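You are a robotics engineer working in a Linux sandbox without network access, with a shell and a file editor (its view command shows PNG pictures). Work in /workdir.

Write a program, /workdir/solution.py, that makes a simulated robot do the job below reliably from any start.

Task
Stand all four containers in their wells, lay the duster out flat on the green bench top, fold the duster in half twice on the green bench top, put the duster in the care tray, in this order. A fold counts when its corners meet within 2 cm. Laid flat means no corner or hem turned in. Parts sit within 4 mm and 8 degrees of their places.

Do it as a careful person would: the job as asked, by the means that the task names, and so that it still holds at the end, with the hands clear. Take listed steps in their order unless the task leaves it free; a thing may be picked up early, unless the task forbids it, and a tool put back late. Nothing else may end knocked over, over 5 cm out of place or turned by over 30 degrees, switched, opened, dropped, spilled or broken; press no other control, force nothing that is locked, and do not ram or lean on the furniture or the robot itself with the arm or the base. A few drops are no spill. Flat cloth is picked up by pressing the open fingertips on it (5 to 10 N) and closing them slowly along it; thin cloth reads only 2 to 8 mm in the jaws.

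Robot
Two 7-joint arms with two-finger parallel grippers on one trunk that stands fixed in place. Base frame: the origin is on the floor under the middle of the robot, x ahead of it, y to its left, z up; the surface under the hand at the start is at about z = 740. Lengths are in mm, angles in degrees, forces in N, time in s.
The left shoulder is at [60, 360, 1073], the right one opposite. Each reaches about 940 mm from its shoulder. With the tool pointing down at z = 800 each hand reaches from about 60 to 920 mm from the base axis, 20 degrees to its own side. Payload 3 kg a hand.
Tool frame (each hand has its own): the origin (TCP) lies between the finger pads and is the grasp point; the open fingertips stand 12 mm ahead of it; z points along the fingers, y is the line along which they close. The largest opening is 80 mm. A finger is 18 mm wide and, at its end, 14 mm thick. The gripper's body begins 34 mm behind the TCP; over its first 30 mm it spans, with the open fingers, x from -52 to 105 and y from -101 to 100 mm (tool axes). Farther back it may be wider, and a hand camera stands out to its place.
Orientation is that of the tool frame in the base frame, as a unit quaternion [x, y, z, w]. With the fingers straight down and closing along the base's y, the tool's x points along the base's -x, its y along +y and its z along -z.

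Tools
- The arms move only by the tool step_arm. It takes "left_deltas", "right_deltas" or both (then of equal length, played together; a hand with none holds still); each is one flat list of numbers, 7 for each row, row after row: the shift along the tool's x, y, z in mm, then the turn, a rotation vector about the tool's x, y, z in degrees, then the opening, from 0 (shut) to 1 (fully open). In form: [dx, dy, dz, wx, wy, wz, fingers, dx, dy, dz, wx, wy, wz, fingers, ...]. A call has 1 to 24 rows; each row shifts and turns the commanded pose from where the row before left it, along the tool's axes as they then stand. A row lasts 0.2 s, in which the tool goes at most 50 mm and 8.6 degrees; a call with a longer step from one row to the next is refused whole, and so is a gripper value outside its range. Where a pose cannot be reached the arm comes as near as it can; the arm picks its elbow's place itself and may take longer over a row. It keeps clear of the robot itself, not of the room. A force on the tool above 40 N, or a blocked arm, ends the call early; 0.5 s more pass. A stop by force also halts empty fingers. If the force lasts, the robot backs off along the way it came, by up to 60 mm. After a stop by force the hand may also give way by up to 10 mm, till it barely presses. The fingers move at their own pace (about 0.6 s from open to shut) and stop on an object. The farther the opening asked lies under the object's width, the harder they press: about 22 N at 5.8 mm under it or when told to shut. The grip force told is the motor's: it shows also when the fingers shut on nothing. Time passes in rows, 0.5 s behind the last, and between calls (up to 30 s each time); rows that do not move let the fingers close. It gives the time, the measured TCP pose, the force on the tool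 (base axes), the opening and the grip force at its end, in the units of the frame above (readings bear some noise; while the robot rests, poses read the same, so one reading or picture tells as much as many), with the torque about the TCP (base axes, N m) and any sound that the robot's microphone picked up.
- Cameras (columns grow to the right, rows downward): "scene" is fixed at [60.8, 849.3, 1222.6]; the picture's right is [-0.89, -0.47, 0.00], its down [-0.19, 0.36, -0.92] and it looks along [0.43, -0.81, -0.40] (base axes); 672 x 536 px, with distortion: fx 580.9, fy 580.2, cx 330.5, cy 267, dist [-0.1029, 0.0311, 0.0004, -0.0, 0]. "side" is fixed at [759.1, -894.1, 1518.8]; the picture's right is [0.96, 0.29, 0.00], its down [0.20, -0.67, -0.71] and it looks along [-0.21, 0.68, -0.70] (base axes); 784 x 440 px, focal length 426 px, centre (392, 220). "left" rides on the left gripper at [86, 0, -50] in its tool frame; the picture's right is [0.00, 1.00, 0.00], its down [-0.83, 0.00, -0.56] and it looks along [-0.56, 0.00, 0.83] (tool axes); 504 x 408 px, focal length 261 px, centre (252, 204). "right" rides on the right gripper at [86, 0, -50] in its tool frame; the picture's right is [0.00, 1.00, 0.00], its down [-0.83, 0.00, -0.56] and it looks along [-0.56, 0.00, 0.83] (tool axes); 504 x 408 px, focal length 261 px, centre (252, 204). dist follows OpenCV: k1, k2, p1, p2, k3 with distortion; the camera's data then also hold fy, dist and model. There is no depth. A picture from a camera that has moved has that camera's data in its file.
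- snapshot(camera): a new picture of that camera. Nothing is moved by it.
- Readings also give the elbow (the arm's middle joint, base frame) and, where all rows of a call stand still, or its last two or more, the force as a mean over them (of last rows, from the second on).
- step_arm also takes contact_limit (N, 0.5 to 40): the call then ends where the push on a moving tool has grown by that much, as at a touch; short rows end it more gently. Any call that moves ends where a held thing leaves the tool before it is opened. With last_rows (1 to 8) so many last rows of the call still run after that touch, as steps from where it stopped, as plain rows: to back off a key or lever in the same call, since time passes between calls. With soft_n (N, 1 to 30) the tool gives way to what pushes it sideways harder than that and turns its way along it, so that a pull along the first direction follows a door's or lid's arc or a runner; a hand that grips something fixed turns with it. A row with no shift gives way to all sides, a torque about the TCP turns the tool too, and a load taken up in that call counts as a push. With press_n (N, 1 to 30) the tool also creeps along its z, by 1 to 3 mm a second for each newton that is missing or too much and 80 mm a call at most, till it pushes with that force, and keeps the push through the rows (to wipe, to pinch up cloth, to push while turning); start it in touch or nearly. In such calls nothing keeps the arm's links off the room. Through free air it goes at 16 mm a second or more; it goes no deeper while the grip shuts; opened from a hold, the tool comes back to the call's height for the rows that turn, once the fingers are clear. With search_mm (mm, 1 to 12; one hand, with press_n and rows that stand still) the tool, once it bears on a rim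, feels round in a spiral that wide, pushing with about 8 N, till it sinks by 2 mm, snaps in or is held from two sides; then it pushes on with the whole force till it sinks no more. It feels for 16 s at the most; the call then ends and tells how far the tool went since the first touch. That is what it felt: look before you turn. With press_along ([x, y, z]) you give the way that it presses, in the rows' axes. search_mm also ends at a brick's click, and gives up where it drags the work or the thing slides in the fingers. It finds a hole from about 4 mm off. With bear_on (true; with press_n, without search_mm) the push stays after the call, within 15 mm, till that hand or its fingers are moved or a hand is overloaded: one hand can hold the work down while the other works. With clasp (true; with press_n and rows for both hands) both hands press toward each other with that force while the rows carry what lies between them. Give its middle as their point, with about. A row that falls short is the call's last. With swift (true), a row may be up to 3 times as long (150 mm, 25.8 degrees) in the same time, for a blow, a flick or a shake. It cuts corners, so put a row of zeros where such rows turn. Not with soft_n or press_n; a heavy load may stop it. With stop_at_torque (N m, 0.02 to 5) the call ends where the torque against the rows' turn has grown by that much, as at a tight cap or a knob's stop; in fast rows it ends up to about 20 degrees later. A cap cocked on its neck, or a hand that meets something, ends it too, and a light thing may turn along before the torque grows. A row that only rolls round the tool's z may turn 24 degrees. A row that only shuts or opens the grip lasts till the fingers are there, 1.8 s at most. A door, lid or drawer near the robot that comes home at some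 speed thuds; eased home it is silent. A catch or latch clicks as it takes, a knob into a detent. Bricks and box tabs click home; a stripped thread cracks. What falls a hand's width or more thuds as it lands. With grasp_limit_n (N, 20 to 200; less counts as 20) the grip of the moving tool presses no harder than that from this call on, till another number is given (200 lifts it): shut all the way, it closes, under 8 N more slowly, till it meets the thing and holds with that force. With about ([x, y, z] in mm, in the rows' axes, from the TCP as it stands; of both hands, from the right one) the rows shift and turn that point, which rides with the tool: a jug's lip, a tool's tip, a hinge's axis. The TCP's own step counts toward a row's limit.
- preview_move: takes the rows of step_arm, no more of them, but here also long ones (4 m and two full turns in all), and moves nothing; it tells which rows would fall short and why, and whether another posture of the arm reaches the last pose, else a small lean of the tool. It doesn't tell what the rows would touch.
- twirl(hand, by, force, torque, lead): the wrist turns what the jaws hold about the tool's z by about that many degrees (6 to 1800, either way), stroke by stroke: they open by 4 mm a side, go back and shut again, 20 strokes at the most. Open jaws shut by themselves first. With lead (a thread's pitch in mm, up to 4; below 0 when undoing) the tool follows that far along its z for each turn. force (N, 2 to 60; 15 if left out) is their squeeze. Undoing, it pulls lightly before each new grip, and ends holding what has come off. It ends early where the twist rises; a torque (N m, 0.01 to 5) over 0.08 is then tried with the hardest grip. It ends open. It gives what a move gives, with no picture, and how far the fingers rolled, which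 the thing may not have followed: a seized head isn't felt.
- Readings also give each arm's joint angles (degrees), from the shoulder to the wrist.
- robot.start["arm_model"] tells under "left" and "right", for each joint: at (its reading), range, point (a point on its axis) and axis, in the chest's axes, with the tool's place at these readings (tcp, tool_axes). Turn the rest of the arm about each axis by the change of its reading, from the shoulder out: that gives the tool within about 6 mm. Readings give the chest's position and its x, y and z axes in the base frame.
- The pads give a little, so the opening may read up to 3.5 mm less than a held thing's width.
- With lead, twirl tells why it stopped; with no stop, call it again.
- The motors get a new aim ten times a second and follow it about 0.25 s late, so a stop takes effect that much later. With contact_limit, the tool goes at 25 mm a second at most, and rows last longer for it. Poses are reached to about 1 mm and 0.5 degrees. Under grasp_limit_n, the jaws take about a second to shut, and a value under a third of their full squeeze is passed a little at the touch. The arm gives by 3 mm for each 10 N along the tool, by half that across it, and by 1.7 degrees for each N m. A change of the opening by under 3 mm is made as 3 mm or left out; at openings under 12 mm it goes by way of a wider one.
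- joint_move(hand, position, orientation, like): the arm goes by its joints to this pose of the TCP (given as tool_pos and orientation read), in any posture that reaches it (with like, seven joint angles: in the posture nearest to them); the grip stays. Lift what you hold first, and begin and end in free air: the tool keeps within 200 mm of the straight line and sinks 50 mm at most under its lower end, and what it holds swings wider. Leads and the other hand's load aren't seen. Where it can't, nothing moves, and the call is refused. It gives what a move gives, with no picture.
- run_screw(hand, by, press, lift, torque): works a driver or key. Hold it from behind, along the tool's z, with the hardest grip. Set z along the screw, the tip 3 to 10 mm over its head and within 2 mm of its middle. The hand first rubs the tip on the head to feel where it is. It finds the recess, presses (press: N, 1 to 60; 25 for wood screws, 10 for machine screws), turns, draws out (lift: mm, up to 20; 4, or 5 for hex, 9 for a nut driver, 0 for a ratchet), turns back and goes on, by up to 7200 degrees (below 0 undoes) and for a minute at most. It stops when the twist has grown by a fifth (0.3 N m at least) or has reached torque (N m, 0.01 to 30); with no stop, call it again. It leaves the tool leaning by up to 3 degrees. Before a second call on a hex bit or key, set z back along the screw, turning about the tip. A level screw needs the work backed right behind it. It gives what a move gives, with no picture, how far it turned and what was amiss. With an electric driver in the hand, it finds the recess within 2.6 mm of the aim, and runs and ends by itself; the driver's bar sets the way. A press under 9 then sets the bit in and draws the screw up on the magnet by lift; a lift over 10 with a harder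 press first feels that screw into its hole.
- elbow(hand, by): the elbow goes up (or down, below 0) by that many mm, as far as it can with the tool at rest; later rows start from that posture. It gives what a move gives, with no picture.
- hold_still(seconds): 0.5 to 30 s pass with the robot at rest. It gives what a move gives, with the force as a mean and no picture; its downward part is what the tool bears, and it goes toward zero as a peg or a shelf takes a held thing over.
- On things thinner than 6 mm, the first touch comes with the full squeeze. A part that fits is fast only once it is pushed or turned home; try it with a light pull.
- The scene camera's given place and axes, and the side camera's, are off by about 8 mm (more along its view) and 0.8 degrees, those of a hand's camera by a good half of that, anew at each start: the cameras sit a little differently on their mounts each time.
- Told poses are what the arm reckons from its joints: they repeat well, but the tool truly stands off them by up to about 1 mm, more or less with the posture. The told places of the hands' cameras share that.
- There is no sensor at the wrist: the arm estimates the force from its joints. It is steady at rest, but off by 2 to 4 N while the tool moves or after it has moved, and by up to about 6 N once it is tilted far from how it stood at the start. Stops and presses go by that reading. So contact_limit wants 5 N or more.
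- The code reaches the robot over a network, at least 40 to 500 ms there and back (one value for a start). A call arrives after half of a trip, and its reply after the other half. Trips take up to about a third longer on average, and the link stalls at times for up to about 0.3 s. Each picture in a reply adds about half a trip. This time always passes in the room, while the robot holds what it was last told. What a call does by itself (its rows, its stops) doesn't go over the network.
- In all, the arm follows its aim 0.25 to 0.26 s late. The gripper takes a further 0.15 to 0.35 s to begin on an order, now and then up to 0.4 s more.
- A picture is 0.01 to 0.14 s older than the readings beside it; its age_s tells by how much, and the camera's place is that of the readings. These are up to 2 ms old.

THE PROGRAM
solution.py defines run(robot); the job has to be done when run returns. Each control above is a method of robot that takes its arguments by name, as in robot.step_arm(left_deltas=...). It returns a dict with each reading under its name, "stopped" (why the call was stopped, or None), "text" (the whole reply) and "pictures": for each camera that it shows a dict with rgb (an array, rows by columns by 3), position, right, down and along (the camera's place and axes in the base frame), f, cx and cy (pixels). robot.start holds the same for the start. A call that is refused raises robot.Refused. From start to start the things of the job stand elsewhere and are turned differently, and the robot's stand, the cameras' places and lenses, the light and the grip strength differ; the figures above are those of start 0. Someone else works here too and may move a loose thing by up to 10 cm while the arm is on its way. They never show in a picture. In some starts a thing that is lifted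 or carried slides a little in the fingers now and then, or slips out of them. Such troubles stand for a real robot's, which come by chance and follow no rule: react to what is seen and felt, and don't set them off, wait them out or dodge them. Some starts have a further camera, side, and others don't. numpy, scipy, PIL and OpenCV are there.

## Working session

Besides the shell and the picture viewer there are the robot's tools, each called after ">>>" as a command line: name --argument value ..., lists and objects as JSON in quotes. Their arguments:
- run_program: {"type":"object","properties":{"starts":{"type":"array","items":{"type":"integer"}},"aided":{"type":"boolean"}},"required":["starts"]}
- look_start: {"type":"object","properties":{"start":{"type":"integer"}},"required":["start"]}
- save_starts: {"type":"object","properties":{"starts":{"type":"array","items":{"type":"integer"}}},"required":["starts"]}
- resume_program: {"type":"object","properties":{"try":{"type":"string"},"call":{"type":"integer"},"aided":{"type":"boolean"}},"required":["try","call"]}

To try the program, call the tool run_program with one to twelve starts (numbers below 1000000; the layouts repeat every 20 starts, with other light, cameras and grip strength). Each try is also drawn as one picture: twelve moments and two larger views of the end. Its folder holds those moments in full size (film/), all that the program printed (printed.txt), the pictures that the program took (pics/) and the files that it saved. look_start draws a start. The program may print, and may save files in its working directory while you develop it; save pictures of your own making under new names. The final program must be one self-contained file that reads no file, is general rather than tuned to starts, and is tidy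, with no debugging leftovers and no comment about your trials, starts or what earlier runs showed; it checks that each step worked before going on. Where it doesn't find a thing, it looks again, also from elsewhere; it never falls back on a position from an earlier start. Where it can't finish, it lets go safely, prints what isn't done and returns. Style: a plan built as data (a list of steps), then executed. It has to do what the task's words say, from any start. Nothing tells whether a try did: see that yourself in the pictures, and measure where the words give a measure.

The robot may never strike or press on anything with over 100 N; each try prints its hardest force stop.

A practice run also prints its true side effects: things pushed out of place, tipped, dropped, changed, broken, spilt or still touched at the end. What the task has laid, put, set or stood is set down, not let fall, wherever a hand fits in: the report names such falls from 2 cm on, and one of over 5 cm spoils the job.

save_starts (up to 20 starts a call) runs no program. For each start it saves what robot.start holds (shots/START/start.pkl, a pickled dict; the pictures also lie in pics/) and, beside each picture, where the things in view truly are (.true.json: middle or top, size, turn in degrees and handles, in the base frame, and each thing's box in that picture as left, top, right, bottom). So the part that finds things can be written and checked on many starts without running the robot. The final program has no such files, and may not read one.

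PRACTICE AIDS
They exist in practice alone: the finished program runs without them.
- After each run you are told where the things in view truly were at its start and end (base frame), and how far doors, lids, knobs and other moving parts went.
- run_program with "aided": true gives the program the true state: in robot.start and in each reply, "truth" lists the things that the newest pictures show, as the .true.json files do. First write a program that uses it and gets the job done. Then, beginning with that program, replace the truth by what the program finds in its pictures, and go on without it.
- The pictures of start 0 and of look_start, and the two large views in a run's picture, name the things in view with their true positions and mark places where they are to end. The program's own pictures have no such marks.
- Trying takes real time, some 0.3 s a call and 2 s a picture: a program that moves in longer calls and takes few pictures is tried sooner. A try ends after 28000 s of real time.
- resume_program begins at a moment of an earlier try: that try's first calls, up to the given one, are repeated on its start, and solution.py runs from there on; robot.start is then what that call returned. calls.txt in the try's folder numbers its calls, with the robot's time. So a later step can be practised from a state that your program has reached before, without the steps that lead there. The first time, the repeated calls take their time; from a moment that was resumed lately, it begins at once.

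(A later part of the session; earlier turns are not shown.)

```bash
cd /workdir; cat src/f_bench.py src/g_containers.py
```

```text
# ---------------------------------------------------------------- knowing the bench

def camera_pose(camera, yaw, pitch):
    rotation = attitude(yaw, pitch)
    return Pose(np.array(camera, float) - rotation.apply(CAMERA_ON_TOOL), rotation, FULL_OPENING)


class Job(Arms):
    """The arms, and what they have seen and done so far."""

    def __init__(self, robot):
        super().__init__(robot)
        self.mounts = {hand: np.zeros(6) for hand in HANDS}
        self.tints = dict.fromkeys(HANDS)
        self.front = self.end = self.tray = self.duster_at = self.packet_angle = None
        self.stowed = []
        self.chance = np.random.default_rng(0)      # varies a choice, so that a second try differs from the first

    def picture(self, hand):
        return View(self.call("snapshot", camera=hand)["pictures"][hand], self.mounts[hand], self.tints[hand])

    def viewpoint(self, hand, xy, height=420, yaw=0):
        """A pose from which the camera has xy in the middle of its free view, from as nearly above as can be."""
        back = unit(SHOULDER[hand][:2] - xy)
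        for distance in range(0, 600, 10):
            slant = np.degrees(np.arctan2(-distance * back @ towards(yaw), height))
            pose = camera_pose(at(xy + back * distance, BENCH_Z + height), yaw, slant - 22)
            if reaches(hand, pose) and pose.place[0] < self.wall - 200:
                break
        return pose

    def look(self, hand, xy, height=420):
        self.travel({hand: self.viewpoint(hand, np.array(xy, float), height)}, rest=1)
        return self.picture(hand)

    def look_with_both(self, poses):
        self.travel(poses, rest=1)
        return {hand: self.picture(hand) for hand in HANDS}

    def track_tray(self, view):
        """Update the tray's pose from this picture; gives how far it is from where it was thought to be."""
        known = self.tray
        wells = [container.well for container in CONTAINERS if container not in self.stowed]
        tray, share = fit_tray(view, known, wells)
        if share < 0.45:
            rough = rough_tray(view, (*known.middle - 330, *known.middle + 330), known.angle + np.arange(-40, 41, 4))
            tray, share = fit_tray(view, rough, wells) if rough else (None, 0)
        if share < 0.3:
            raise Setback("the tray is not in sight")
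        self.tray = tray
        return norm(tray.spot(TRAY_CORNERS) - known.spot(TRAY_CORNERS)).max()

    def see_tray(self):
        for shift in (0, 120, -120):
            try:
                view = self.look("right", self.tray.middle + [0, shift], 360)
                self.track_tray(view)
                return view
            except Setback as setback:
                trouble = setback
        raise trouble

    def see_duster(self, hand=None, z=BENCH_Z + 2):
        """The duster's outline; the camera follows it up until all of it is in the picture."""
        others = [np.array([self.front + 250, y]) for y in (self.middle_y(260), self.end - 150, self.tray.middle[1])]
        cloth = None
        for height in (420, 440, 460, 460, 460):
            looker = hand or ("left" if self.duster_at[1] > 40 else "right")
            if not hand:
                self.park(OTHER[looker])
            view = self.look(looker, self.duster_at, height)
            try:
                cloth = Cloth(view, z)
            except Setback:
                self.duster_at = others[0]
                others = others[1:] + others[:1]
                continue
            self.duster_at = (cloth.outline.min(0) + cloth.outline.max(0)) / 2
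            if cloth.whole or height == 460:
                return cloth
        raise Setback("the duster is not in sight")

    def middle_y(self, room, least=0.0):
        """Where to work: before the robot's middle, but with so much room to the tray."""
        return max(least, self.tray.spot(TRAY_CORNERS)[:, 1].max() + room)

    def well(self, container):
        return self.tray.spot(container.well[:2])

    def obstacles(self, sightings=()):
        """Points on the tray, on the containers in it, and on the sighted ones, given as (container, sighting)."""
        rim = np.linspace(TRAY_CORNERS, np.roll(TRAY_CORNERS, 1, 0), 50).reshape(-1, 2)
        block = np.stack(np.meshgrid(np.arange(80, 150, 8), np.arange(-120, 121, 8)), -1).reshape(-1, 2)
        return np.vstack([at(self.tray.spot(np.vstack([rim, rim * 0.93, block])), TRAY_TOP),
                          *(surface(container, at(self.well(container), TRAY_FLOOR), UP) for container in self.stowed),
                          *(surface(container, seen.foot, seen.axis) for container, seen in sightings)])

    def clearance(self, pose, obstacles):
        """How far the fingers and the gripper's body stay from the obstacles, and the body from bench and wall."""
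        inner = pose.opening / 2
        boxes = np.array([BODY, [[-9, inner, -34], [9, inner + 18, FINGERTIP]], [[-9, -inner - 18, -34], [9, -inner, FINGERTIP]]])
        local = pose.attitude.inv().apply(obstacles - pose.place)
        gaps = norm(np.maximum(np.maximum(boxes[:, :1] - local, local - boxes[:, 1:]), 0))
        corners = pose.place + pose.attitude.apply(HULL)
        return min(gaps.min(), self.wall - 8 - corners[:, 0].max(), corners[:, 2].min() - BENCH_Z)

    def let_go(self):
        """Set down whatever the hands hold, gently, and take them out of the way."""
        self.play({hand: [self.pose(hand)] * 5 for hand in HANDS})
        holding = sorted((hand for hand in HANDS if self.holds(hand)), key=lambda hand: self.place(hand)[2])
        if len(holding) == 2 and self.place(holding[1])[2] - self.place(holding[0])[2] > 60:
            self.go(holding.pop(0), Pose(opening=FULL_OPENING), rest=2)
        for hand in HANDS:
            if hand not in holding:
                self.park(hand)
        if holding and len(self.stowed) == len(CONTAINERS):
            self.put_down_duster(holding)
        elif holding:
            self.touch(holding[0], at([0, 0], BENCH_Z + 14 - self.place(holding[0])[2]))
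            self.play(self.tracks({holding[0]: [Pose(opening=min(self.width(holding[0]) + 24, FULL_OPENING))]}, 30, 2))
        for hand in holding:
            self.park(hand)

    def put_down_duster(self, hands):
        """Lower the duster that these hands hold and let it go; if it hangs, draw it out well on the bench."""
        middle = np.mean([self.place(hand) for hand in hands], 0)
        landing = np.array([np.clip(middle[0], self.front + 170, self.front + 250), self.middle_y(170, -120)])
        hangs, ways = middle[2] > BENCH_Z + 130, {}
        for hand in hands:
            place, upright = self.place(hand), attitude(yaw_of(hand, self.pose(hand).attitude))
            over = place + at(landing - middle[:2], 0) * hangs + [0, 130 * (len(hands) - 1) * hangs, 0]
            down = at(over + [0, 220 * (2 - len(hands)) * hangs, 0], min(place[2], TRAY_TOP + 20))
            ways[hand] = [Pose(at(over, min(place[2], 1130))), leaning(hand, Pose(down, upright)), Pose(opening=FULL_OPENING)]
        self.play(self.tracks(ways, 30, 3))
        self.rise(hands, 150)


def survey(job):
    """Find the bench's edges and the tray, and learn from several views of them how the hand cameras sit."""
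    views = job.look_with_both({hand: camera_pose([400, SIDE[hand] * 260, 1160], 0, -22) for hand in HANDS})
    bench = np.vstack([bench_pixels(view) for view in views.values()])
    if len(bench) < 20000:
        raise Setback("the bench is not in sight")
    front, end = np.percentile(bench[:, 0], 0.2), np.percentile(bench[:, 1], 99.8)

    views = job.look_with_both({hand: job.viewpoint(hand, np.array([front + 220, y])) for hand, y in (("left", end - 200), ("right", -330))})
    job.tints = {hand: view.tint for hand, view in views.items()}
    job.wall = np.percentile(bench_pixels(views["left"])[:, 0], 99.7)
    tray = rough_tray(views["right"], (front - 30, -800, job.wall, 100), range(-24, 25, 4))
    if tray is None:
        raise Setback("the tray is not in sight")
    tray = fit_tray(views["right"], tray, [container.well for container in CONTAINERS])[0]

    lanes = {"left": max(end - 140, 200), "right": min(tray.middle[1] + 60, -200)}
    shots = [views]
    for inward, z, yaw in SURVEY_VIEWS:
        shots.append(job.look_with_both({hand: camera_pose([min(front + inward, 720 if yaw < 0 else 620), y, z], -SIDE[hand] * yaw, -22)
                                         for hand, y in lanes.items()}))
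    fits = {hand: fit_mount([views[hand] for views in shots], front, end, tray) for hand in HANDS}
    job.mounts = {hand: fit[0] for hand, fit in fits.items()}
    job.front, job.end = np.mean([fit[1] for fit in fits.values()]), fits["left"][2]
    job.tray = tray
    job.track_tray(shots[0]["right"])
    job.duster_at = np.array([job.front + 250, job.middle_y(200)])


# ---------------------------------------------------------------- standing the containers in their wells

@dataclass
class Grasp:
    hand: str
    pose: Pose
    width: float
    landing: Rotation       # the hand's attitude, but for its yaw, when it sets the container down
    stands: bool            # whether the container will stand then
    merit: float

    @property
    def upright(self):
        return self.stands and self.landing.apply(-UP)[2] > 0.999


def at_ease(hand, pose):
    """Whether the arm gets there without stretching, folding up or twisting its wrist to the stop."""
    wrist = pose.place - pose.attitude.apply([0, 0, WRIST])
    return (380 < norm(wrist - SHOULDER[hand]) < WRIST_REACH - 10 and wrist[0] > 200 and SIDE[hand] * wrist[1] > -290
            and abs(yaw_of(hand, pose.attitude) - YAW_MIDDLE[hand]) < 140)


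def merit(job, hand, pose, obstacles):
    """How good a pose is to come down to from above; -inf if it will not do."""
    if not (at_ease(hand, pose) and at_ease(hand, pose.shifted(UP * HOVER))):
        return -np.inf
    room = min(job.clearance(pose.shifted(UP * height), obstacles) for height in (0, 30, 60))
    return min(room, 20) - abs(yaw_of(hand, pose.attitude) - YAW_MIDDLE[hand] / 2) / 40 if room > 4 else -np.inf


def standing_grips(container, seen):
    """(pose, width, landing attitude, stands then, bonus) for a container that stands."""
    width = 2 * container.slice(container.grip_height - FINGERTIP, container.height).radius
    for pitch, yaw in product((0, 12, 21, 29), range(0, 360, 15)):
        yield Pose(seen.foot + UP * container.grip_height, attitude(yaw, pitch), width + 24), width, attitude(0, pitch), True, -pitch


def lying_grips(container, seen):
    """The same for one that lies: a grip that will stand it up, and others that can only move it."""
    width, level, yaw = 2 * container.radius, seen.foot[2] - container.radius, heading(seen.axis)
    pitch, along, height = container.lying_grip
    yield Pose(at(seen.foot + seen.axis * along, level + height), attitude(yaw, pitch), width + 24), width, attitude(0, pitch + 90), True, 40
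    fingertips = list(product((-9, 9), (-width / 2 - 22, width / 2 + 22), [FINGERTIP]))
    for half, pitch, roll, along in product((0, 180), (-26, -14, 0, 9, 18), (-16, -8, 0, 8, 16), (18, 30, 42)):
        landing = attitude(0, pitch) * turn("x", roll)
        back = max(2.5 - container.radius - landing.apply(fingertips)[:, 2].min(), 0) / landing.apply(-UP)[2]
        rotation = turn("z", yaw + half) * landing
        if back < 9:
            pose = Pose(seen.foot + seen.axis * along - rotation.apply(UP * back), rotation, width + 16)
            yield pose, width, landing, False, -np.hypot(pitch, roll) - abs(along - 30) / 3
    middle = at(seen.foot + seen.axis * container.height / 2, level + max(container.radius, 15))
    for quarter in (90, -90) * (container.height < FULL_OPENING - 16):
        yield Pose(middle, attitude(yaw + quarter), container.height + 16), container.height, attitude(), False, -30


def grasps(job, container, scene):
    """The ways to take hold of a container that keep clear of everything else, the best first."""
    seen = scene[container]
    obstacles = job.obstacles(item for item in scene.items() if item[0] != container)
    body = surface(container, seen.foot, seen.axis)
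    found = [Grasp(hand, pose, *rest, bonus + merit(job, hand, pose, obstacles) + 12 * (hand == "right") + job.chance.uniform(0, 1))
             for pose, *rest, bonus in (standing_grips if seen.stands else lying_grips)(container, seen)
             if rest[-1] or job.clearance(pose, body) > 2 for hand in HANDS]
    return sorted((grasp for grasp in found if grasp.merit > -np.inf), key=lambda grasp: -grasp.merit)


def sight(job, view, container):
    """The container in this picture, on the bench or in the tray's bed, but not mistaken for one in a well."""
    seen = find_container(view, container)
    if seen and job.tray.distance(seen.foot) == 0:
        seen = find_container(view, container, TRAY_FLOOR)
    if seen and any(norm(job.well(other) - seen.foot[:2]) < 30 for other in job.stowed):
        return None
    return seen


def see_containers(job, wanted):
    """Where the containers that are still out stand or lie, and the pictures that this took."""
    missing = [container for container in CONTAINERS if container not in job.stowed]
    scene, views = {}, []
    middle, edge = job.middle_y(200), job.end - 200
    for hand, inward, y in (("left", 250, edge), ("left", 100, edge), ("right", 250, middle), ("left", 420, edge),
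                            ("right", 200, job.tray.middle[1]), ("right", 420, middle), ("right", 80, middle)):
        job.park(OTHER[hand])
        views.append(job.look(hand, [job.front + inward, y], 440))
        for container in missing:
            seen = sight(job, views[-1], container)
            if seen and (container not in scene or seen.match > scene[container].match):
                scene[container] = seen
        sure = [container for container in scene if scene[container].match > 0.65]
        if wanted in sure and (len(sure) == len(missing) or len(views) > 2):
            break
    if wanted not in scene:
        raise Setback(f"the {wanted.name} is not in sight")
    if scene[wanted].match < 0.8 or not scene[wanted].stands:
        middle = (scene[wanted].foot + scene[wanted].axis * wanted.height / 2)[:2]
        hand = "left" if middle[1] > 40 else "right"
        job.park(OTHER[hand])
        scene[wanted] = sight(job, job.look(hand, middle, 235), wanted) or scene[wanted]
    return scene, views


def can_stand_up(job, container, seen, obstacles):
    """Whether a hand can right the container that lies so, even if it should lie a little askew."""
    poses = [next(lying_grips(container, replace(seen, axis=turn("z", skew).apply(seen.axis))))[0] for skew in (-12, 12)]
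    return any(all(merit(job, hand, pose, obstacles) > 4 for pose in poses) for hand in HANDS)


def set_down_pose(job, grasp, container, scene, views):
    """A hand pose that leaves the container on a free piece of bench, handy for the right hand."""
    seen, hand = scene[container], grasp.hand
    others = [item for item in scene.items() if item[0] != container]
    obstacles = job.obstacles(others)
    foot_in_hand, axis_in_hand = grasp.pose.attitude.inv().apply([seen.foot - grasp.pose.place, seen.axis])
    spots = np.array(list(product(np.arange(job.front + 70, job.wall - 130, 20), np.arange(-200, job.end - 70, 20))))
    ring = np.array([radius * towards(angle) for radius in (0, 20, 38, 55) for angle in range(0, 360, 30)])
    free = np.zeros(len(spots))
    for view in views:
        pixels = view.project(at(spots[:, None] + ring, BENCH_Z))
        free = np.maximum(free, ((view.sample(view.masks["bench"], pixels) > 0.5) & view.shows(pixels)).mean(1))
    gap = np.min([job.tray.distance(spots)] + [norm(spots - other.foot[:2]) for _, other in others], 0)
    stretch = np.maximum(norm(spots - SHOULDER["right"][:2]) - 680, 0)
    worth = 600 * free + np.minimum(gap, 140) - stretch - norm(spots - [job.front + 170, 50]) / 10
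    for spot in spots[np.argsort(-worth)][:min(250, np.sum((free > 0.95) & (gap > 50)))]:
        poses = []
        for yaw in range(0, 360, 15):
            rotation = turn("z", yaw) * grasp.landing
            axis, fingers = rotation.apply([axis_in_hand, UP])
            foot = at(spot, BENCH_Z) if grasp.stands else at(spot, BENCH_Z + container.radius) - axis * 30
            outward = fingers[2] < -0.94 or unit(fingers[:2]) @ unit(spot - SHOULDER[hand][:2]) > 0.5
            if outward and (grasp.stands or can_stand_up(job, container, Sighting(foot, axis, 1), obstacles)):
                poses.append(Pose(foot - rotation.apply(foot_in_hand), rotation, grasp.pose.opening))
        merits = [merit(job, hand, pose, obstacles) for pose in poses]
        if max(merits, default=-np.inf) > -np.inf:
            return poses[np.argmax(merits)]
    return None


def shift(job, container, options, scene, views):
    """Move the container to a free piece of bench, standing it up if the grip allows."""
    for grasp in options[:6]:
        pose = set_down_pose(job, grasp, container, scene, views)
        if pose:
            pick_up(job, grasp, container, scene[container])
            set_down(job, grasp.hand, container, pose)
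            return
    raise Setback(f"there is no free place for the {container.name}")


def pick_up(job, grasp, container, seen):
    """Look again from just above, take hold and lift.

    Gives the pose in which the hand closed, and where the camera saw the container's foot then, in tool axes.
    """
    hand = grasp.hand
    job.park(OTHER[hand])
    job.travel({hand: grasp.pose.shifted(UP * HOVER)}, rest=1)
    close = sight(job, job.picture(hand), container)
    if close is None or norm(close.foot - seen.foot) > 20 or close.axis @ seen.axis < 0.95:
        raise Setback(f"the {container.name} is not where it was")
    swing = turn("z", 0 if seen.stands else heading(close.axis) - heading(seen.axis))
    pose = Pose(close.foot + swing.apply(grasp.pose.place - seen.foot), swing * grasp.pose.attitude, grasp.pose.opening)
    job.go(hand, pose.shifted(UP * 65), step=30)
    if job.touch(hand, pose.place - job.place(hand), 9) and norm(job.place(hand) - pose.place) > 5:
        raise Setback(f"something is in the way of the {container.name}")
    job.go(hand, Pose(opening=0), rest=1)
    if abs(job.width(hand) - grasp.width) > 4:
        job.go(hand, Pose(opening=pose.opening), rest=2)
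        raise Setback(f"the fingers missed the {container.name}")
    foot, closed = close.foot, job.pose(hand)
    if close.stands:
        foot = at(fit_container(job.picture(hand), container, lambda xy: (at(xy, foot[2]), UP), foot[:2], [2, 2], FOOT)[0], foot[2])
    job.go(hand, Pose(at(pose.place, CARRY_Z + container.grip_height)), step=25)
    return pose, closed.attitude.inv().apply(foot - closed.place)


def let_off(job, hand, opening, height):
    """Open the fingers, turn them a little in case the container clings to a pad, and rise to this height."""
    job.go(hand, Pose(opening=opening), rest=3)
    pose = job.pose(hand)
    job.go(hand, Pose(pose.place - UP, turn("z", 12) * pose.attitude), pose, rest=1)
    job.go(hand, Pose(at(pose.place, height)), step=30, rest=1)


def clings(view, container):
    return view.masks[container.colour][FINGER_ROW + 20:, 130:-130].mean() > 0.03


def set_down(job, hand, container, pose):
    for _ in range(3):
        job.travel({hand: replace(pose.shifted(UP * HOVER), opening=0)}, job.place(hand)[2])
        job.go(hand, Pose(pose.place + UP * 25), step=30, rest=1)
        job.touch(hand, -UP * 29)
        let_off(job, hand, pose.opening, pose.place[2] + HOVER)
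        if not clings(job.picture(hand), container):
            return
        job.go(hand, Pose(opening=0), rest=2)
    raise Setback(f"the {container.name} clings to the fingers")


def held_foot(job, view, container, seat):
    """Where the foot of the container in the right hand is; it may have slid since it sat at seat."""
    hand = job.pose("right")
    foot, axis = hand.place + hand.attitude.apply(seat), hand.attitude.apply(-UP)
    slid, match = fit_container(view, container, lambda slid: (foot - axis * slid[0], axis), [0], [8], FOOT)
    if match < 0.5:
        raise Setback(f"the {container.name} does not sit right in the fingers")
    return foot - axis * slid[0]


def insert(job, container, seat):
    """Bring the container over its well, aim by a picture that shows both, and feel it down to the bottom."""
    for _ in range(3):
        above = Pose(at(job.well(container), CARRY_Z + container.grip_height), attitude(job.tray.angle + 90), 0)
        job.travel({"right": above}, above.place[2], rest=1)
        view = job.picture("right")
        if job.track_tray(view) < 10:
            break
    for height in (30, 12, 12):
        offset = at(job.well(container), TRAY_TOP + height) - held_foot(job, view, container, seat)
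        aim = Pose(job.place("right") + offset, above.attitude)
        job.go("right", aim, step=25, rest=2)
        if norm(offset[:2]) < 5 and height < 30:
            break
        view = job.picture("right")
        job.track_tray(view)
    bottom = aim.place[2] - height - (TRAY_TOP - TRAY_FLOOR)
    job.touch("right", at(aim.place, bottom - 6) - job.place("right"))
    if job.place("right")[2] > bottom + 6:
        job.play({"right": [job.pose("right")] * 6}, press_n=8, search_mm=5)
        if job.place("right")[2] < bottom + 16:
            job.play({"right": [job.pose("right")] * 8}, press_n=8, soft_n=3)
    if job.place("right")[2] > bottom + 6 or not job.holds("right"):
        job.go("right", Pose(at(job.place("right"), above.place[2])), step=25)
        raise Setback(f"the {container.name} did not go into its well")
    let_off(job, "right", job.width("right") + 17, above.place[2])
    view = job.picture("right")
    if clings(view, container):
        job.go("right", Pose(opening=0), rest=2)
        raise Setback(f"the {container.name} clings to the fingers")
    if not stands_in_well(job, view, container):
        raise Setback(f"the {container.name} is not seen in its well")


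def stands_in_well(job, view, container):
    showing = container.slice(TRAY_TOP - TRAY_FLOOR, container.height)
    return colour_match(view, showing, at(job.well(container), TRAY_FLOOR + job.tray.lift), UP) > 0.4


def stow(job, container):
    """Stand one container in its well; first right it, bring it near or move a neighbour away, as needed."""
    for _ in range(6):
        scene, views = see_containers(job, container)
        distances = {other: norm(seen.foot - scene[container].foot) for other, seen in scene.items()}
        nearest = sorted((other for other in scene if distances[other] < 200), key=distances.get)
        taken, options = next(((other, options) for other in nearest if (options := grasps(job, other, scene))), (None, None))
        if taken is None:
            raise Setback(f"there is no room to take the {container.name}")
        direct = [grasp for grasp in options if grasp.hand == "right" and grasp.upright]
        if taken == container and direct:
            break
        shift(job, taken, options, scene, views)
    else:
        raise Setback(f"the {container.name} could not be brought within reach")

    origin, seat = pick_up(job, direct[0], container, scene[container])
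    for tries_left in (2, 1, 0):
        try:
            insert(job, container, seat)
            break
        except Setback:
            if not job.holds("right"):
                raise
            if not tries_left:
                set_down(job, "right", container, origin)
                raise
    job.stowed.append(container)
```

```bash
cd /workdir; cat src/h_duster.py
```

```text
# ---------------------------------------------------------------- laying the duster flat

def pinch_pose(job, hand, spot, ridge):
    z = BENCH_Z + (20 if job.tray.distance(spot) > 0 else 36)
    return leaning(hand, Pose(at(spot, z), attitude(wrap(heading(ridge), -65 * SIDE[hand], 180)), PINCH_OPENING))


def can_pinch(job, spots):
    """Whether the hands reach these pinches nearly upright, on the bench, and close clear of the tray."""
    obstacles = job.obstacles()
    for hand, (spot, ridge) in spots.items():
        pose = pinch_pose(job, hand, spot, ridge)
        fingers = spot + np.outer((-1, 1), across(ridge) * (PINCH_OPENING / 2 + 4))
        if (pose.attitude.apply(-UP)[2] < 0.99 or SIDE[hand] * spot[1] < -250 or fingers[:, 0].min() < job.front
                or fingers[:, 1].max() > job.end
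                or min(job.clearance(replace(pose, opening=opening), obstacles) for opening in (0, 32, PINCH_OPENING)) < 8):
            return False
    return True


def pinch(job, spots):
    """Pinch up a ridge of cloth with each hand, hand -> (spot, direction of the ridge), and lift it a little."""
    if not can_pinch(job, spots):
        raise Setback("there is no room to pinch the duster there")
    poses = {hand: pinch_pose(job, hand, *spot) for hand, spot in spots.items()}
    job.travel({hand: leaning(hand, pose.shifted(UP * HOVER)) for hand, pose in poses.items()})
    job.move({hand: [pose.shifted(UP * 15), pose] for hand, pose in poses.items()}, step=30, rest=1)
    job.shut_pressing(spots, 8)
    job.rise(spots, 24, step=8)
    keep_hold(job, spots)


def keep_hold(job, hands):
    if not all(job.holds(hand) for hand in hands):
        raise Setback("the duster is not between the fingers")


def release(job, hands):
    job.move({hand: [Pose(opening=FULL_OPENING)] for hand in hands}, rest=2, slack=np.inf)
    job.rise(hands, HOVER, step=25)


def abreast(middle, span, z, angle=0, tilt=0, lean=0):
    """Both hands side by side, their cameras outward; tilt swings the fingers ahead, lean toward each other."""
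    return {hand: leaning(hand, Pose(at(middle + towards(angle + 90) * SIDE[hand] * span / 2, z),
                                     turn("z", angle) * turn("y", -tilt) * attitude(-90 * SIDE[hand], lean))) for hand in HANDS}


def move_abreast(job, stations, **options):
    job.move({hand: [station[hand] for station in stations] for hand in HANDS}, **options)


def draw(job, span, stops, **options):
    """Carry the duster between the hands through stops (distance from the front edge, height over the bench).

    Close to the robot the fingers point back, which keeps the wrists away from the shoulders.
    """
    move_abreast(job, [abreast(np.array([job.front + inward, job.middle_y(260)]), span, BENCH_Z + height,
                               tilt=np.interp(job.front + inward, (200, 340), (-35, 0))) for inward, height in stops], **options)


def lay(job, way, span, short):
    """Hang the duster between the hands and draw it over the bench, away from the robot (way 1) or toward it (-1).

    Going away, it is drawn up over the front edge, which wipes out what is turned in.
    The hands stop so far short of where a flat duster's hem is to lie.
    """
    hem = 30 if way < 0 else CLOTH_SIDE + np.interp(job.front, (400, 490), (50, 28))
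    first, second = ((hem + 370, 295), (hem + 345, 270)) if way < 0 else ((-35, 295), (-35, 225))
    draw(job, span, [first], step=30, rest=3, slack=40)
    keep_hold(job, HANDS)
    draw(job, span, [second, (hem - way * 140, 70), (hem - way * (short - 26), 42)], step=22, rest=1)
    draw(job, span, [(hem - way * (short - 24), 31), (hem - way * short, 18)], step=6, rest=1)
    job.duster_at = np.array([job.front + hem - way * CLOTH_SIDE / 2, job.middle_y(260)])


def lay_from_hem(job, way):
    span = norm(job.place("left") - job.place("right")) - 3
    job.rise(HANDS, 100)
    lay(job, way, span, 125)
    smooth_off(job, way)


def smooth_off(job, way):
    """Pull the held hem out along the bench, and stroke the pinched ridges flat while letting go."""
    for force, rows, moving, pull, openings in ((5, 9, (3, 8), 50, (0, 0)), (6, 11, (2, 8), 40, (0, 72))):
        shares = np.interp(range(rows), moving, (0, 1))
        job.play({hand: [replace(job.pose(hand).shifted([way * pull * share, 0, 0]), opening=np.interp(share, (0, 1), openings))
                         for share in shares] for hand in HANDS}, press_n=force)
    release(job, HANDS)


def slide(job, course, grips, z, force):
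    """Slide the duster under open fingertips along a course of (x, y, angle); grips: hand -> (offset, yaw) on it."""
    def pose(hand, station):
        offset, yaw = grips[hand]
        return Pose(at(station, z) + turn("z", station[2]).apply(at(offset, 0)), attitude(station[2] + yaw), PINCH_OPENING)

    if min(job.clearance(pose(hand, station), job.obstacles()) for hand in grips for station in course[::4]) < 8:
        raise Setback("there is no room to slide the duster")
    job.travel({hand: leaning(hand, pose(hand, course[0]).shifted(UP * 90)) for hand in grips})
    job.move({hand: [pose(hand, course[0])] for hand in grips}, step=35, rest=1)
    job.play({hand: [pose(hand, station) for station in (*course[:1].repeat(7, 0), *course)] for hand in grips}, press_n=force)
    job.rise(grips, 90)
    job.duster_at = course[-1, :2]


def straight(start, start_angle, end, end_angle):
    return np.linspace([*start, start_angle], [*end, end_angle], 17)


def hem_grips(job, cloth, hems):
    """Where both hands take the first of these hems that runs across the bench, and which way to lay the duster then."""
    for first, second in hems:
        along = unit(second - first)
        inward = across(along) * np.sign(across(along) @ (cloth.middle - first)) * (PINCH_OPENING / 2 + 8)
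        ends = sorted((first + along * 14 + inward, second - along * 14 + inward), key=lambda spot: -spot[1])
        spots = {hand: pinch for hand, spot in zip(HANDS, ends) for pinch in cloth.pinches(spot, along, 24)}
        if abs(along[1]) > 0.5 and len(spots) == 2 and can_pinch(job, spots):
            return spots, -np.sign(inward[0])
    return None


def turn_duster(job, cloth, by):
    """Slide the duster to the free middle of the bench, and turn it by this angle."""
    side = towards(90 - by / 2)
    for radius in range(120, 90, -5):
        fingers = cloth.middle + np.array([radius * side * sign + across(side) * 34 * way for sign in (1, -1) for way in (1, -1)])
        if cloth.depth(fingers).min() > 4:
            break
    grips = {hand: (SIDE[hand] * side * radius, -by / 2 - SIDE[hand] * 90) for hand in HANDS}
    slide(job, straight(cloth.middle, 0, (job.front + 185, job.middle_y(260)), by), grips, BENCH_Z + 22, 5)


def facing(hand, place, pitch, opening=None, yaw=90):
    """The hand with its camera below it, pointing at the other hand (yaw 90) or ahead (yaw 0)."""
    return Pose(np.array(place, float), attitude(-SIDE[hand] * yaw, pitch), opening)


def hanging_pose(job, hand, yaw=90):
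    return facing(hand, [min(max(job.front + 120, 570), job.wall - 240), 0, HANGING_Z], 40, yaw=yaw)


def hang_up(job, cloth):
    """Pinch the duster near one of its ends, sparing its corners, and hold it up; gives the hand."""
    worth = norm(cloth.outline - cloth.middle) + job.chance.normal(0, 20, 2) @ unit(cloth.outline - cloth.middle).T
    for corner in cloth.corners():
        worth -= np.maximum(70 - norm(cloth.outline - cloth.outline[corner]), 0) * 2
    for tip in cloth.outline[np.argsort(-worth)[::6]]:
        for hand, spot in product(HANDS, cloth.tip_pinches(tip)[:3]):
            if can_pinch(job, {hand: spot}):
                job.park(OTHER[hand])
                pinch(job, {hand: spot})
                job.go(hand, Pose(at(job.place(hand), 1000)), hanging_pose(job, hand), step=35, rest=3)
                return hand
    raise Setback("there is no room to pinch the duster")


def silhouette(job, holder):
    """The hanging duster as the free hand's camera has it now, as points in the upright plane that faces that hand."""
    return carve([job.picture(OTHER[holder])], job.place(holder) - UP * 260, (150, 0, 230), 3)


def see_hanging(job, holder):
    """Points that fill the lower end of the hanging duster, as the free hand sees it from three places."""
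    keep_hold(job, [holder])
    hand, top = OTHER[holder], job.place(holder)
    job.travel({hand: facing(hand, top + [-30, SIDE[hand] * 260, -290], 70, FULL_OPENING)}, rest=1)
    views = [job.picture(hand)]
    rough = lowest(carve(views, top - UP * 260, (150, 0, 230), 3))
    if rough[2] > top[2] - 130:
        raise Setback("the duster hangs in a lump")
    for way in (-1, 1):
        job.go(hand, facing(hand, rough + [110 * way, SIDE[hand] * 170, 85], 75, yaw=90 + 15 * way), rest=1)
        views.append(job.picture(hand))
    return carve(views, rough + UP * 20, (90, 120, 80), 2)


def take_in_air(job, hand, spot):
    """Come in level from the side and shut the fingers on the hanging duster; tells whether they hold it."""
    before = facing(hand, spot + [0, SIDE[hand] * 110, 0], 90, FULL_OPENING)
    job.go(hand, before)
    job.go(hand, Pose(spot), step=20, rest=1)
    job.go(hand, Pose(opening=0), rest=2)
    if not job.holds(hand):
        job.go(hand, Pose(opening=FULL_OPENING), before)
    return job.holds(hand)


def hand_over(job, holder, shape):
    """Take the lowest tip, which is a corner, with the free hand and let the duster hang from that; gives who holds it."""
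    hand, top, tip = OTHER[holder], job.place(holder), lowest(shape)
    if not take_in_air(job, hand, layer(shape[norm(shape - tip) < 45], tip[2] + 17).mean(0)):
        return holder
    span = max(norm(top - tip) - 40, 180)
    job.move({each: [facing(each, top + [0, SIDE[each] * span / 2, -140], 55)] for each in HANDS}, step=30)
    job.go(holder, Pose(opening=FULL_OPENING), rest=2)
    job.move({holder: [facing(holder, top + [-30, SIDE[holder] * 330, -170], 60)], hand: [hanging_pose(job, hand)]}, step=35, rest=3)
    return hand


def turn_edge_on(job, holder):
    """Turn the hanging duster so that its lowest corner looks narrowest to the free hand."""
    hand, widths = OTHER[holder], {}
    job.travel({hand: facing(hand, job.place(holder) + [-30, SIDE[hand] * 260, -240], 60, FULL_OPENING)})
    for yaw in (70, 42, 14, -14, -42):
        job.go(holder, hanging_pose(job, holder, yaw), rest=4)
        points = silhouette(job, holder)
        widths[yaw] = np.ptp(layer(points, lowest(points)[2] + 50)[:, 0])
    job.go(holder, hanging_pose(job, holder, min(widths, key=widths.get)), rest=5)


def take_hem_beside_tip(job, holder):
    """Take a hem of the hanging duster a hand's width above its lowest corner.

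    Gives how far apart the hands are to be for the duster to be taut between them.
    """
    hand = OTHER[holder]
    turn_edge_on(job, holder)
    for aside in (60, 45, 30):
        shape = see_hanging(job, holder)
        tip = lowest(shape)
        low, high = np.percentile(layer(shape, tip[2] + 75)[:, 0], (0, 100))
        leeway = max((high - low) / 2 - 30, 0)
        spot = np.array([np.clip(tip[0], (low + high) / 2 - leeway, (low + high) / 2 + leeway), tip[1] + SIDE[hand] * aside, tip[2] + 75])
        if take_in_air(job, hand, spot):
            return np.hypot(CLOTH_SIDE, CLOTH_SIDE - norm(spot - tip)) - 36
    raise Setback("no hem of the hanging duster could be taken")


def spread_out(job, cloth):
    """Let the crumpled duster hang from a corner, take it by a hem as well, and lay it out so that a whole hem shows."""
    holder = hang_up(job, cloth)
    for tries in range(8):
        shape = see_hanging(job, holder)
        if tries and job.place(holder)[2] - lowest(shape)[2] > HANGS_FROM_CORNER:
            break
        holder = hand_over(job, holder, shape)
    span = take_hem_beside_tip(job, holder)
    move_abreast(job, [abreast(job.place(holder)[:2], span, 1150)], step=30, rest=2)
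    lay(job, 1, span, 60)
    release(job, HANDS)


def polish(job, cloth, again):
    """Lay a duster that is nearly flat anew from its far hem; if that did not help, turn its worst corner to the front."""
    corners = cloth.box(0).corners
    worst = np.argmax([norm(cloth.outline - corner).min() for corner in corners])
    grips = hem_grips(job, cloth, [corners[1:3]])
    if again and worst in (1, 2):
        turn_duster(job, cloth, (-85, 85)[worst - 1])
    elif grips:
        pinch(job, grips[0])
        lay_from_hem(job, 1)
    else:
        turn_duster(job, cloth, -cloth.box(0).angle)
    return bool(grips) and not (again and worst in (1, 2))


def flatten(job):
    """Lay the duster out from a hem until it is a full square; spread it out first wherever no hem shows."""
    best, idle, polished = 0, 0, False
    for _ in range(15):
        cloth = job.see_duster()
        if cloth.lies_flat():
            return
        share, hems = cloth.area / CLOTH_SIDE ** 2, cloth.hems()
        best, idle = max(best, share), 0 if share > best + 0.05 else idle + 1
        if share > 0.9 and idle < 9:
            polished = polish(job, cloth, polished)
        elif not hems or share < 0.5 or idle > (4 if share > 0.7 else 1):
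            spread_out(job, cloth)
            best = 0
        elif grips := hem_grips(job, cloth, hems):
            pinch(job, grips[0])
            lay_from_hem(job, grips[1])
        else:
            askew = wrap(heading(hems[0][1] - hems[0][0]), 90, 180) - 90
            turn_duster(job, cloth, -np.sign(askew) * max(abs(askew) - 15, 0))
    raise Setback("the duster will not lie flat")


# ---------------------------------------------------------------- folding the duster

def see_strip(job):
    cloth = job.see_duster()
    for box in (cloth.box(0), cloth.box(90)):
        if box.measures(CLOTH_SIDE + 3, CLOTH_SIDE / 2 + 1, 9) and box.stray < 9 and box.blunt < 9:
            return box
    raise Unfolded("the duster is not neatly folded in half")


def see_packet(job, z=BENCH_Z + 4):
    box = job.see_duster("right", z).box(job.packet_angle)
    if not (box.measures(CLOTH_SIDE / 2 + 2, CLOTH_SIDE / 2 + 2, 13) and box.stray < 11 and box.blunt < 14):
        raise Unfolded("the duster is not neatly folded in four")
    return box


def fold_in_half(job):
    """Lift the duster by its middle line, let both halves hang over the bench's edge, and draw them back onto it."""
    cloth = job.see_duster()
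    if not cloth.lies_flat():
        raise Unfolded("the duster no longer lies flat")
    near_right, far_right, far_left, near_left = cloth.box(0).corners
    ends = {"left": (near_left + far_left) / 2, "right": (near_right + far_right) / 2}
    ridge = unit(ends["left"] - ends["right"])
    pinch(job, {hand: (ends[hand] - ridge * SIDE[hand] * 13, ridge) for hand in HANDS})
    span = norm(job.place("left") - job.place("right"))
    job.rise(HANDS, BENCH_Z + 177 - job.place("left")[2])
    draw(job, span, [(-35, 177), (-35, 117)], step=30, rest=1)
    keep_hold(job, HANDS)
    draw(job, span, [(75, 107), (175, 38), (215, 22)], step=25, rest=1)
    job.move({hand: [Pose(opening=36)] for hand in HANDS}, rest=1)
    draw(job, span, [(227, 70)], step=15)
    job.duster_at = np.array([job.front + 140, job.middle_y(260)])
    see_strip(job)


def scoop(job, hands, tip_height):
    """Take the hems that overhang the bench's edge, with one finger under them; hands: hand -> (y, upright attitude)."""
    tilt = turn("y", -SCOOP_TILT)

    def pose(hand, inward, height, width=FULL_OPENING, opening=FULL_OPENING):
        lower_fingertip = np.array([job.front + inward, hands[hand][0], BENCH_Z + height])
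        return Pose(lower_fingertip + tilt.apply([width / 2, 0, FINGERTIP]), tilt * hands[hand][1], opening)

    def above(hand, inward, aside, height, angle):
        y, rotation = hands[hand]
        return Pose(np.array([job.front + inward, y + SIDE[hand] * aside, BENCH_Z + height]), turn("y", -angle) * rotation, FULL_OPENING)

    job.travel({hand: above(hand, 60, 93, 160, 0) for hand in hands})
    for hand in hands:
        job.change_posture(hand, above(hand, 120, 33, 150, 10), ELBOW_AHEAD_JOINTS)
    job.move({hand: [above(hand, 55, 0, 110, 15), above(hand, 10, 0, 75, 20), pose(hand, -35, 50), pose(hand, -35, -19)]
              for hand in hands}, step=30, rest=1)
    job.move({hand: [pose(hand, -17, -19), pose(hand, -3, 2), pose(hand, 1, tip_height)] for hand in hands}, step=6, rest=1)
    for _ in range(3):
        width, rows = min(job.width(hand) for hand in hands), np.arange(11)
        closing = list(zip(np.interp(rows, (1, 9), (width, 3)), np.interp(rows, (-1, 7), (width, 0))))
        if not job.play({hand: [pose(hand, 1, tip_height, *widths) for widths in closing] for hand in hands}):
            break
    keep_hold(job, hands)


def line_up_strip(job):
    """Turn the strip to point away from the robot, its open side to the left and its near end over the edge."""
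    for _ in range(5):
        box, y = see_strip(job), job.middle_y(190)
        overhang = job.front - box.corners[[0, 3], 0].mean()
        if abs(box.angle) < 2.5 and abs(overhang - STRIP_OVERHANG) < 3 and abs(box.middle[1] - y) < 30:
            return box
        grips = {hand: (SIDE[hand] * np.array([110, 52]), -180 * (hand == "left")) for hand in HANDS}
        goal = np.array([job.front + box.lengths.mean() / 2 - STRIP_OVERHANG, y])
        slide(job, straight(box.middle, box.angle, goal, 0), grips, BENCH_Z + 19, 5)
    raise Setback("the folded duster could not be lined up")


def fold_again(job):
    """Take the strip's near end with both hands, carry it over, and lay it on the far end."""
    near_right, far_right, far_left, near_left = line_up_strip(job).corners
    y, span = (near_left[1] + near_right[1]) / 2, 134

    def stations(*stops):
        return [abreast(np.array([job.front + inward, y]), span, BENCH_Z + height, tilt=tilt, lean=8) for inward, height, tilt in stops]

    scoop(job, {hand: (y + SIDE[hand] * span / 2, attitude(-90 * SIDE[hand], 8)) for hand in HANDS}, 7)
    move_abreast(job, stations((10, 75, 15), (55, 110, 10), (135, 120, 0), (166, 110, 0), (196, 92, 0)), step=20, rest=1)
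    keep_hold(job, HANDS)

    corners = {}
    for hand in HANDS:
        cloth = Cloth(job.picture(hand), BENCH_Z + 3)
        corners[hand] = cloth.farthest(cloth.outline @ [1, SIDE[hand]] - 1000 * (cloth.outline[:, 0] < job.place(hand)[0] + 30))
    hem = corners["left"] - corners["right"]
    angle = heading(hem) - 90
    if abs(norm(hem) - CLOTH_SIDE / 2) > 20 or abs(angle) > 15:
        raise Unfolded("the duster's far end does not lie straight")
    middle = (corners["left"] + corners["right"]) / 2
    move_abreast(job, [abreast(middle - towards(angle) * short, span, BENCH_Z + height, angle, lean=8)
                       for short, height in ((61, 75), (39, 48), (31, 30))], step=15, rest=1)
    job.move({hand: [Pose(opening=FULL_OPENING)] for hand in HANDS}, rest=3)
    job.rise(HANDS, 90, step=20)
    move_abreast(job, [abreast(np.array([job.front + 160, y]), 320, BENCH_Z + 160, lean=8)])
    job.park("left")
    job.duster_at, job.packet_angle = middle - [CLOTH_SIDE / 4, 0], 0
    see_packet(job)


def line_up_packet(job):
    """Turn the folded duster so that the side with all four hems overhangs the bench's edge.

    It is steered round a bend with its loose corners ahead, so that the top layer is drawn taut rather than pushed back.
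    """
    for _ in range(5):
        box = see_packet(job)
        overhang = job.front - box.corners[[2, 3], 0].mean()
        if abs(box.angle - 90) < 5 and abs(overhang - PACKET_OVERHANG) < 3.5 and abs(box.middle[1] - job.middle_y(220, 90)) < 45:
            return box
        angles = np.linspace(box.angle, 90, 17)
        bend = box.middle + 70 * (towards(angles - 25).T - towards(box.angle - 25))
        goal = job.front + box.widths.mean() / 2 - PACKET_OVERHANG, job.middle_y(220, np.clip(bend[-1, 1], 70, 110))
        course = np.vstack([np.c_[bend, angles], straight(bend[-1], 90, goal, 90)[2::2]])
        slide(job, course, {"right": (np.zeros(2), -90)}, BENCH_Z + 24, 4)
        job.packet_angle = 90
    raise Setback("the folded duster could not be lined up")


def lay_in_tray(job):
    """Take the folded duster by its hems, draw it over the tray's rim and let it down on the bed."""
    job.park("left")
    job.see_tray()
    box, offset = line_up_packet(job), 30
    y, upright = box.corners[[2, 3], 1].mean() + offset, attitude(90)
    scoop(job, {"right": (y, upright)}, 10)

    def pose(xy, height, angle, tilt=SCOOP_TILT):
        return Pose(at(xy, BENCH_Z + height), turn("z", angle) * turn("y", -tilt) * upright)

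    def over_tray(sideways, height, tilt=SCOOP_TILT):
        return pose(job.tray.spot(TRAY_BED + [-offset, sideways]), height, job.tray.angle + 83, tilt)

    job.go("right", pose([job.front, y], 60, 0), pose([job.front + 25, y - 40], 85, 25), pose([job.front + 85, y - 115], 95, 60),
           pose([job.front + 130, y - 190], 95, 85), over_tray(160, 95), over_tray(0, 85), over_tray(-40, 60), over_tray(-55, 38, 15),
           step=20, rest=1)
    keep_hold(job, ["right"])
    job.go("right", Pose(opening=56), rest=2)
    job.rise(["right"], 100, step=20)
    job.see_tray()
    job.duster_at = job.tray.spot(TRAY_BED)
    box = see_packet(job, TRAY_FLOOR + 4)
    if abs(job.tray.local(box.corners) - TRAY_BED).max() > TRAY_BED_HALF:
        raise Unfolded("the duster does not lie within the tray")


def withdraw(job):
    view = job.see_tray()
    astray = [container.name for container in CONTAINERS if not stands_in_well(job, view, container)]
    for hand in HANDS:
        job.park(hand)
    if astray:
        raise Setback("not seen in the wells: " + ", ".join(astray))
```

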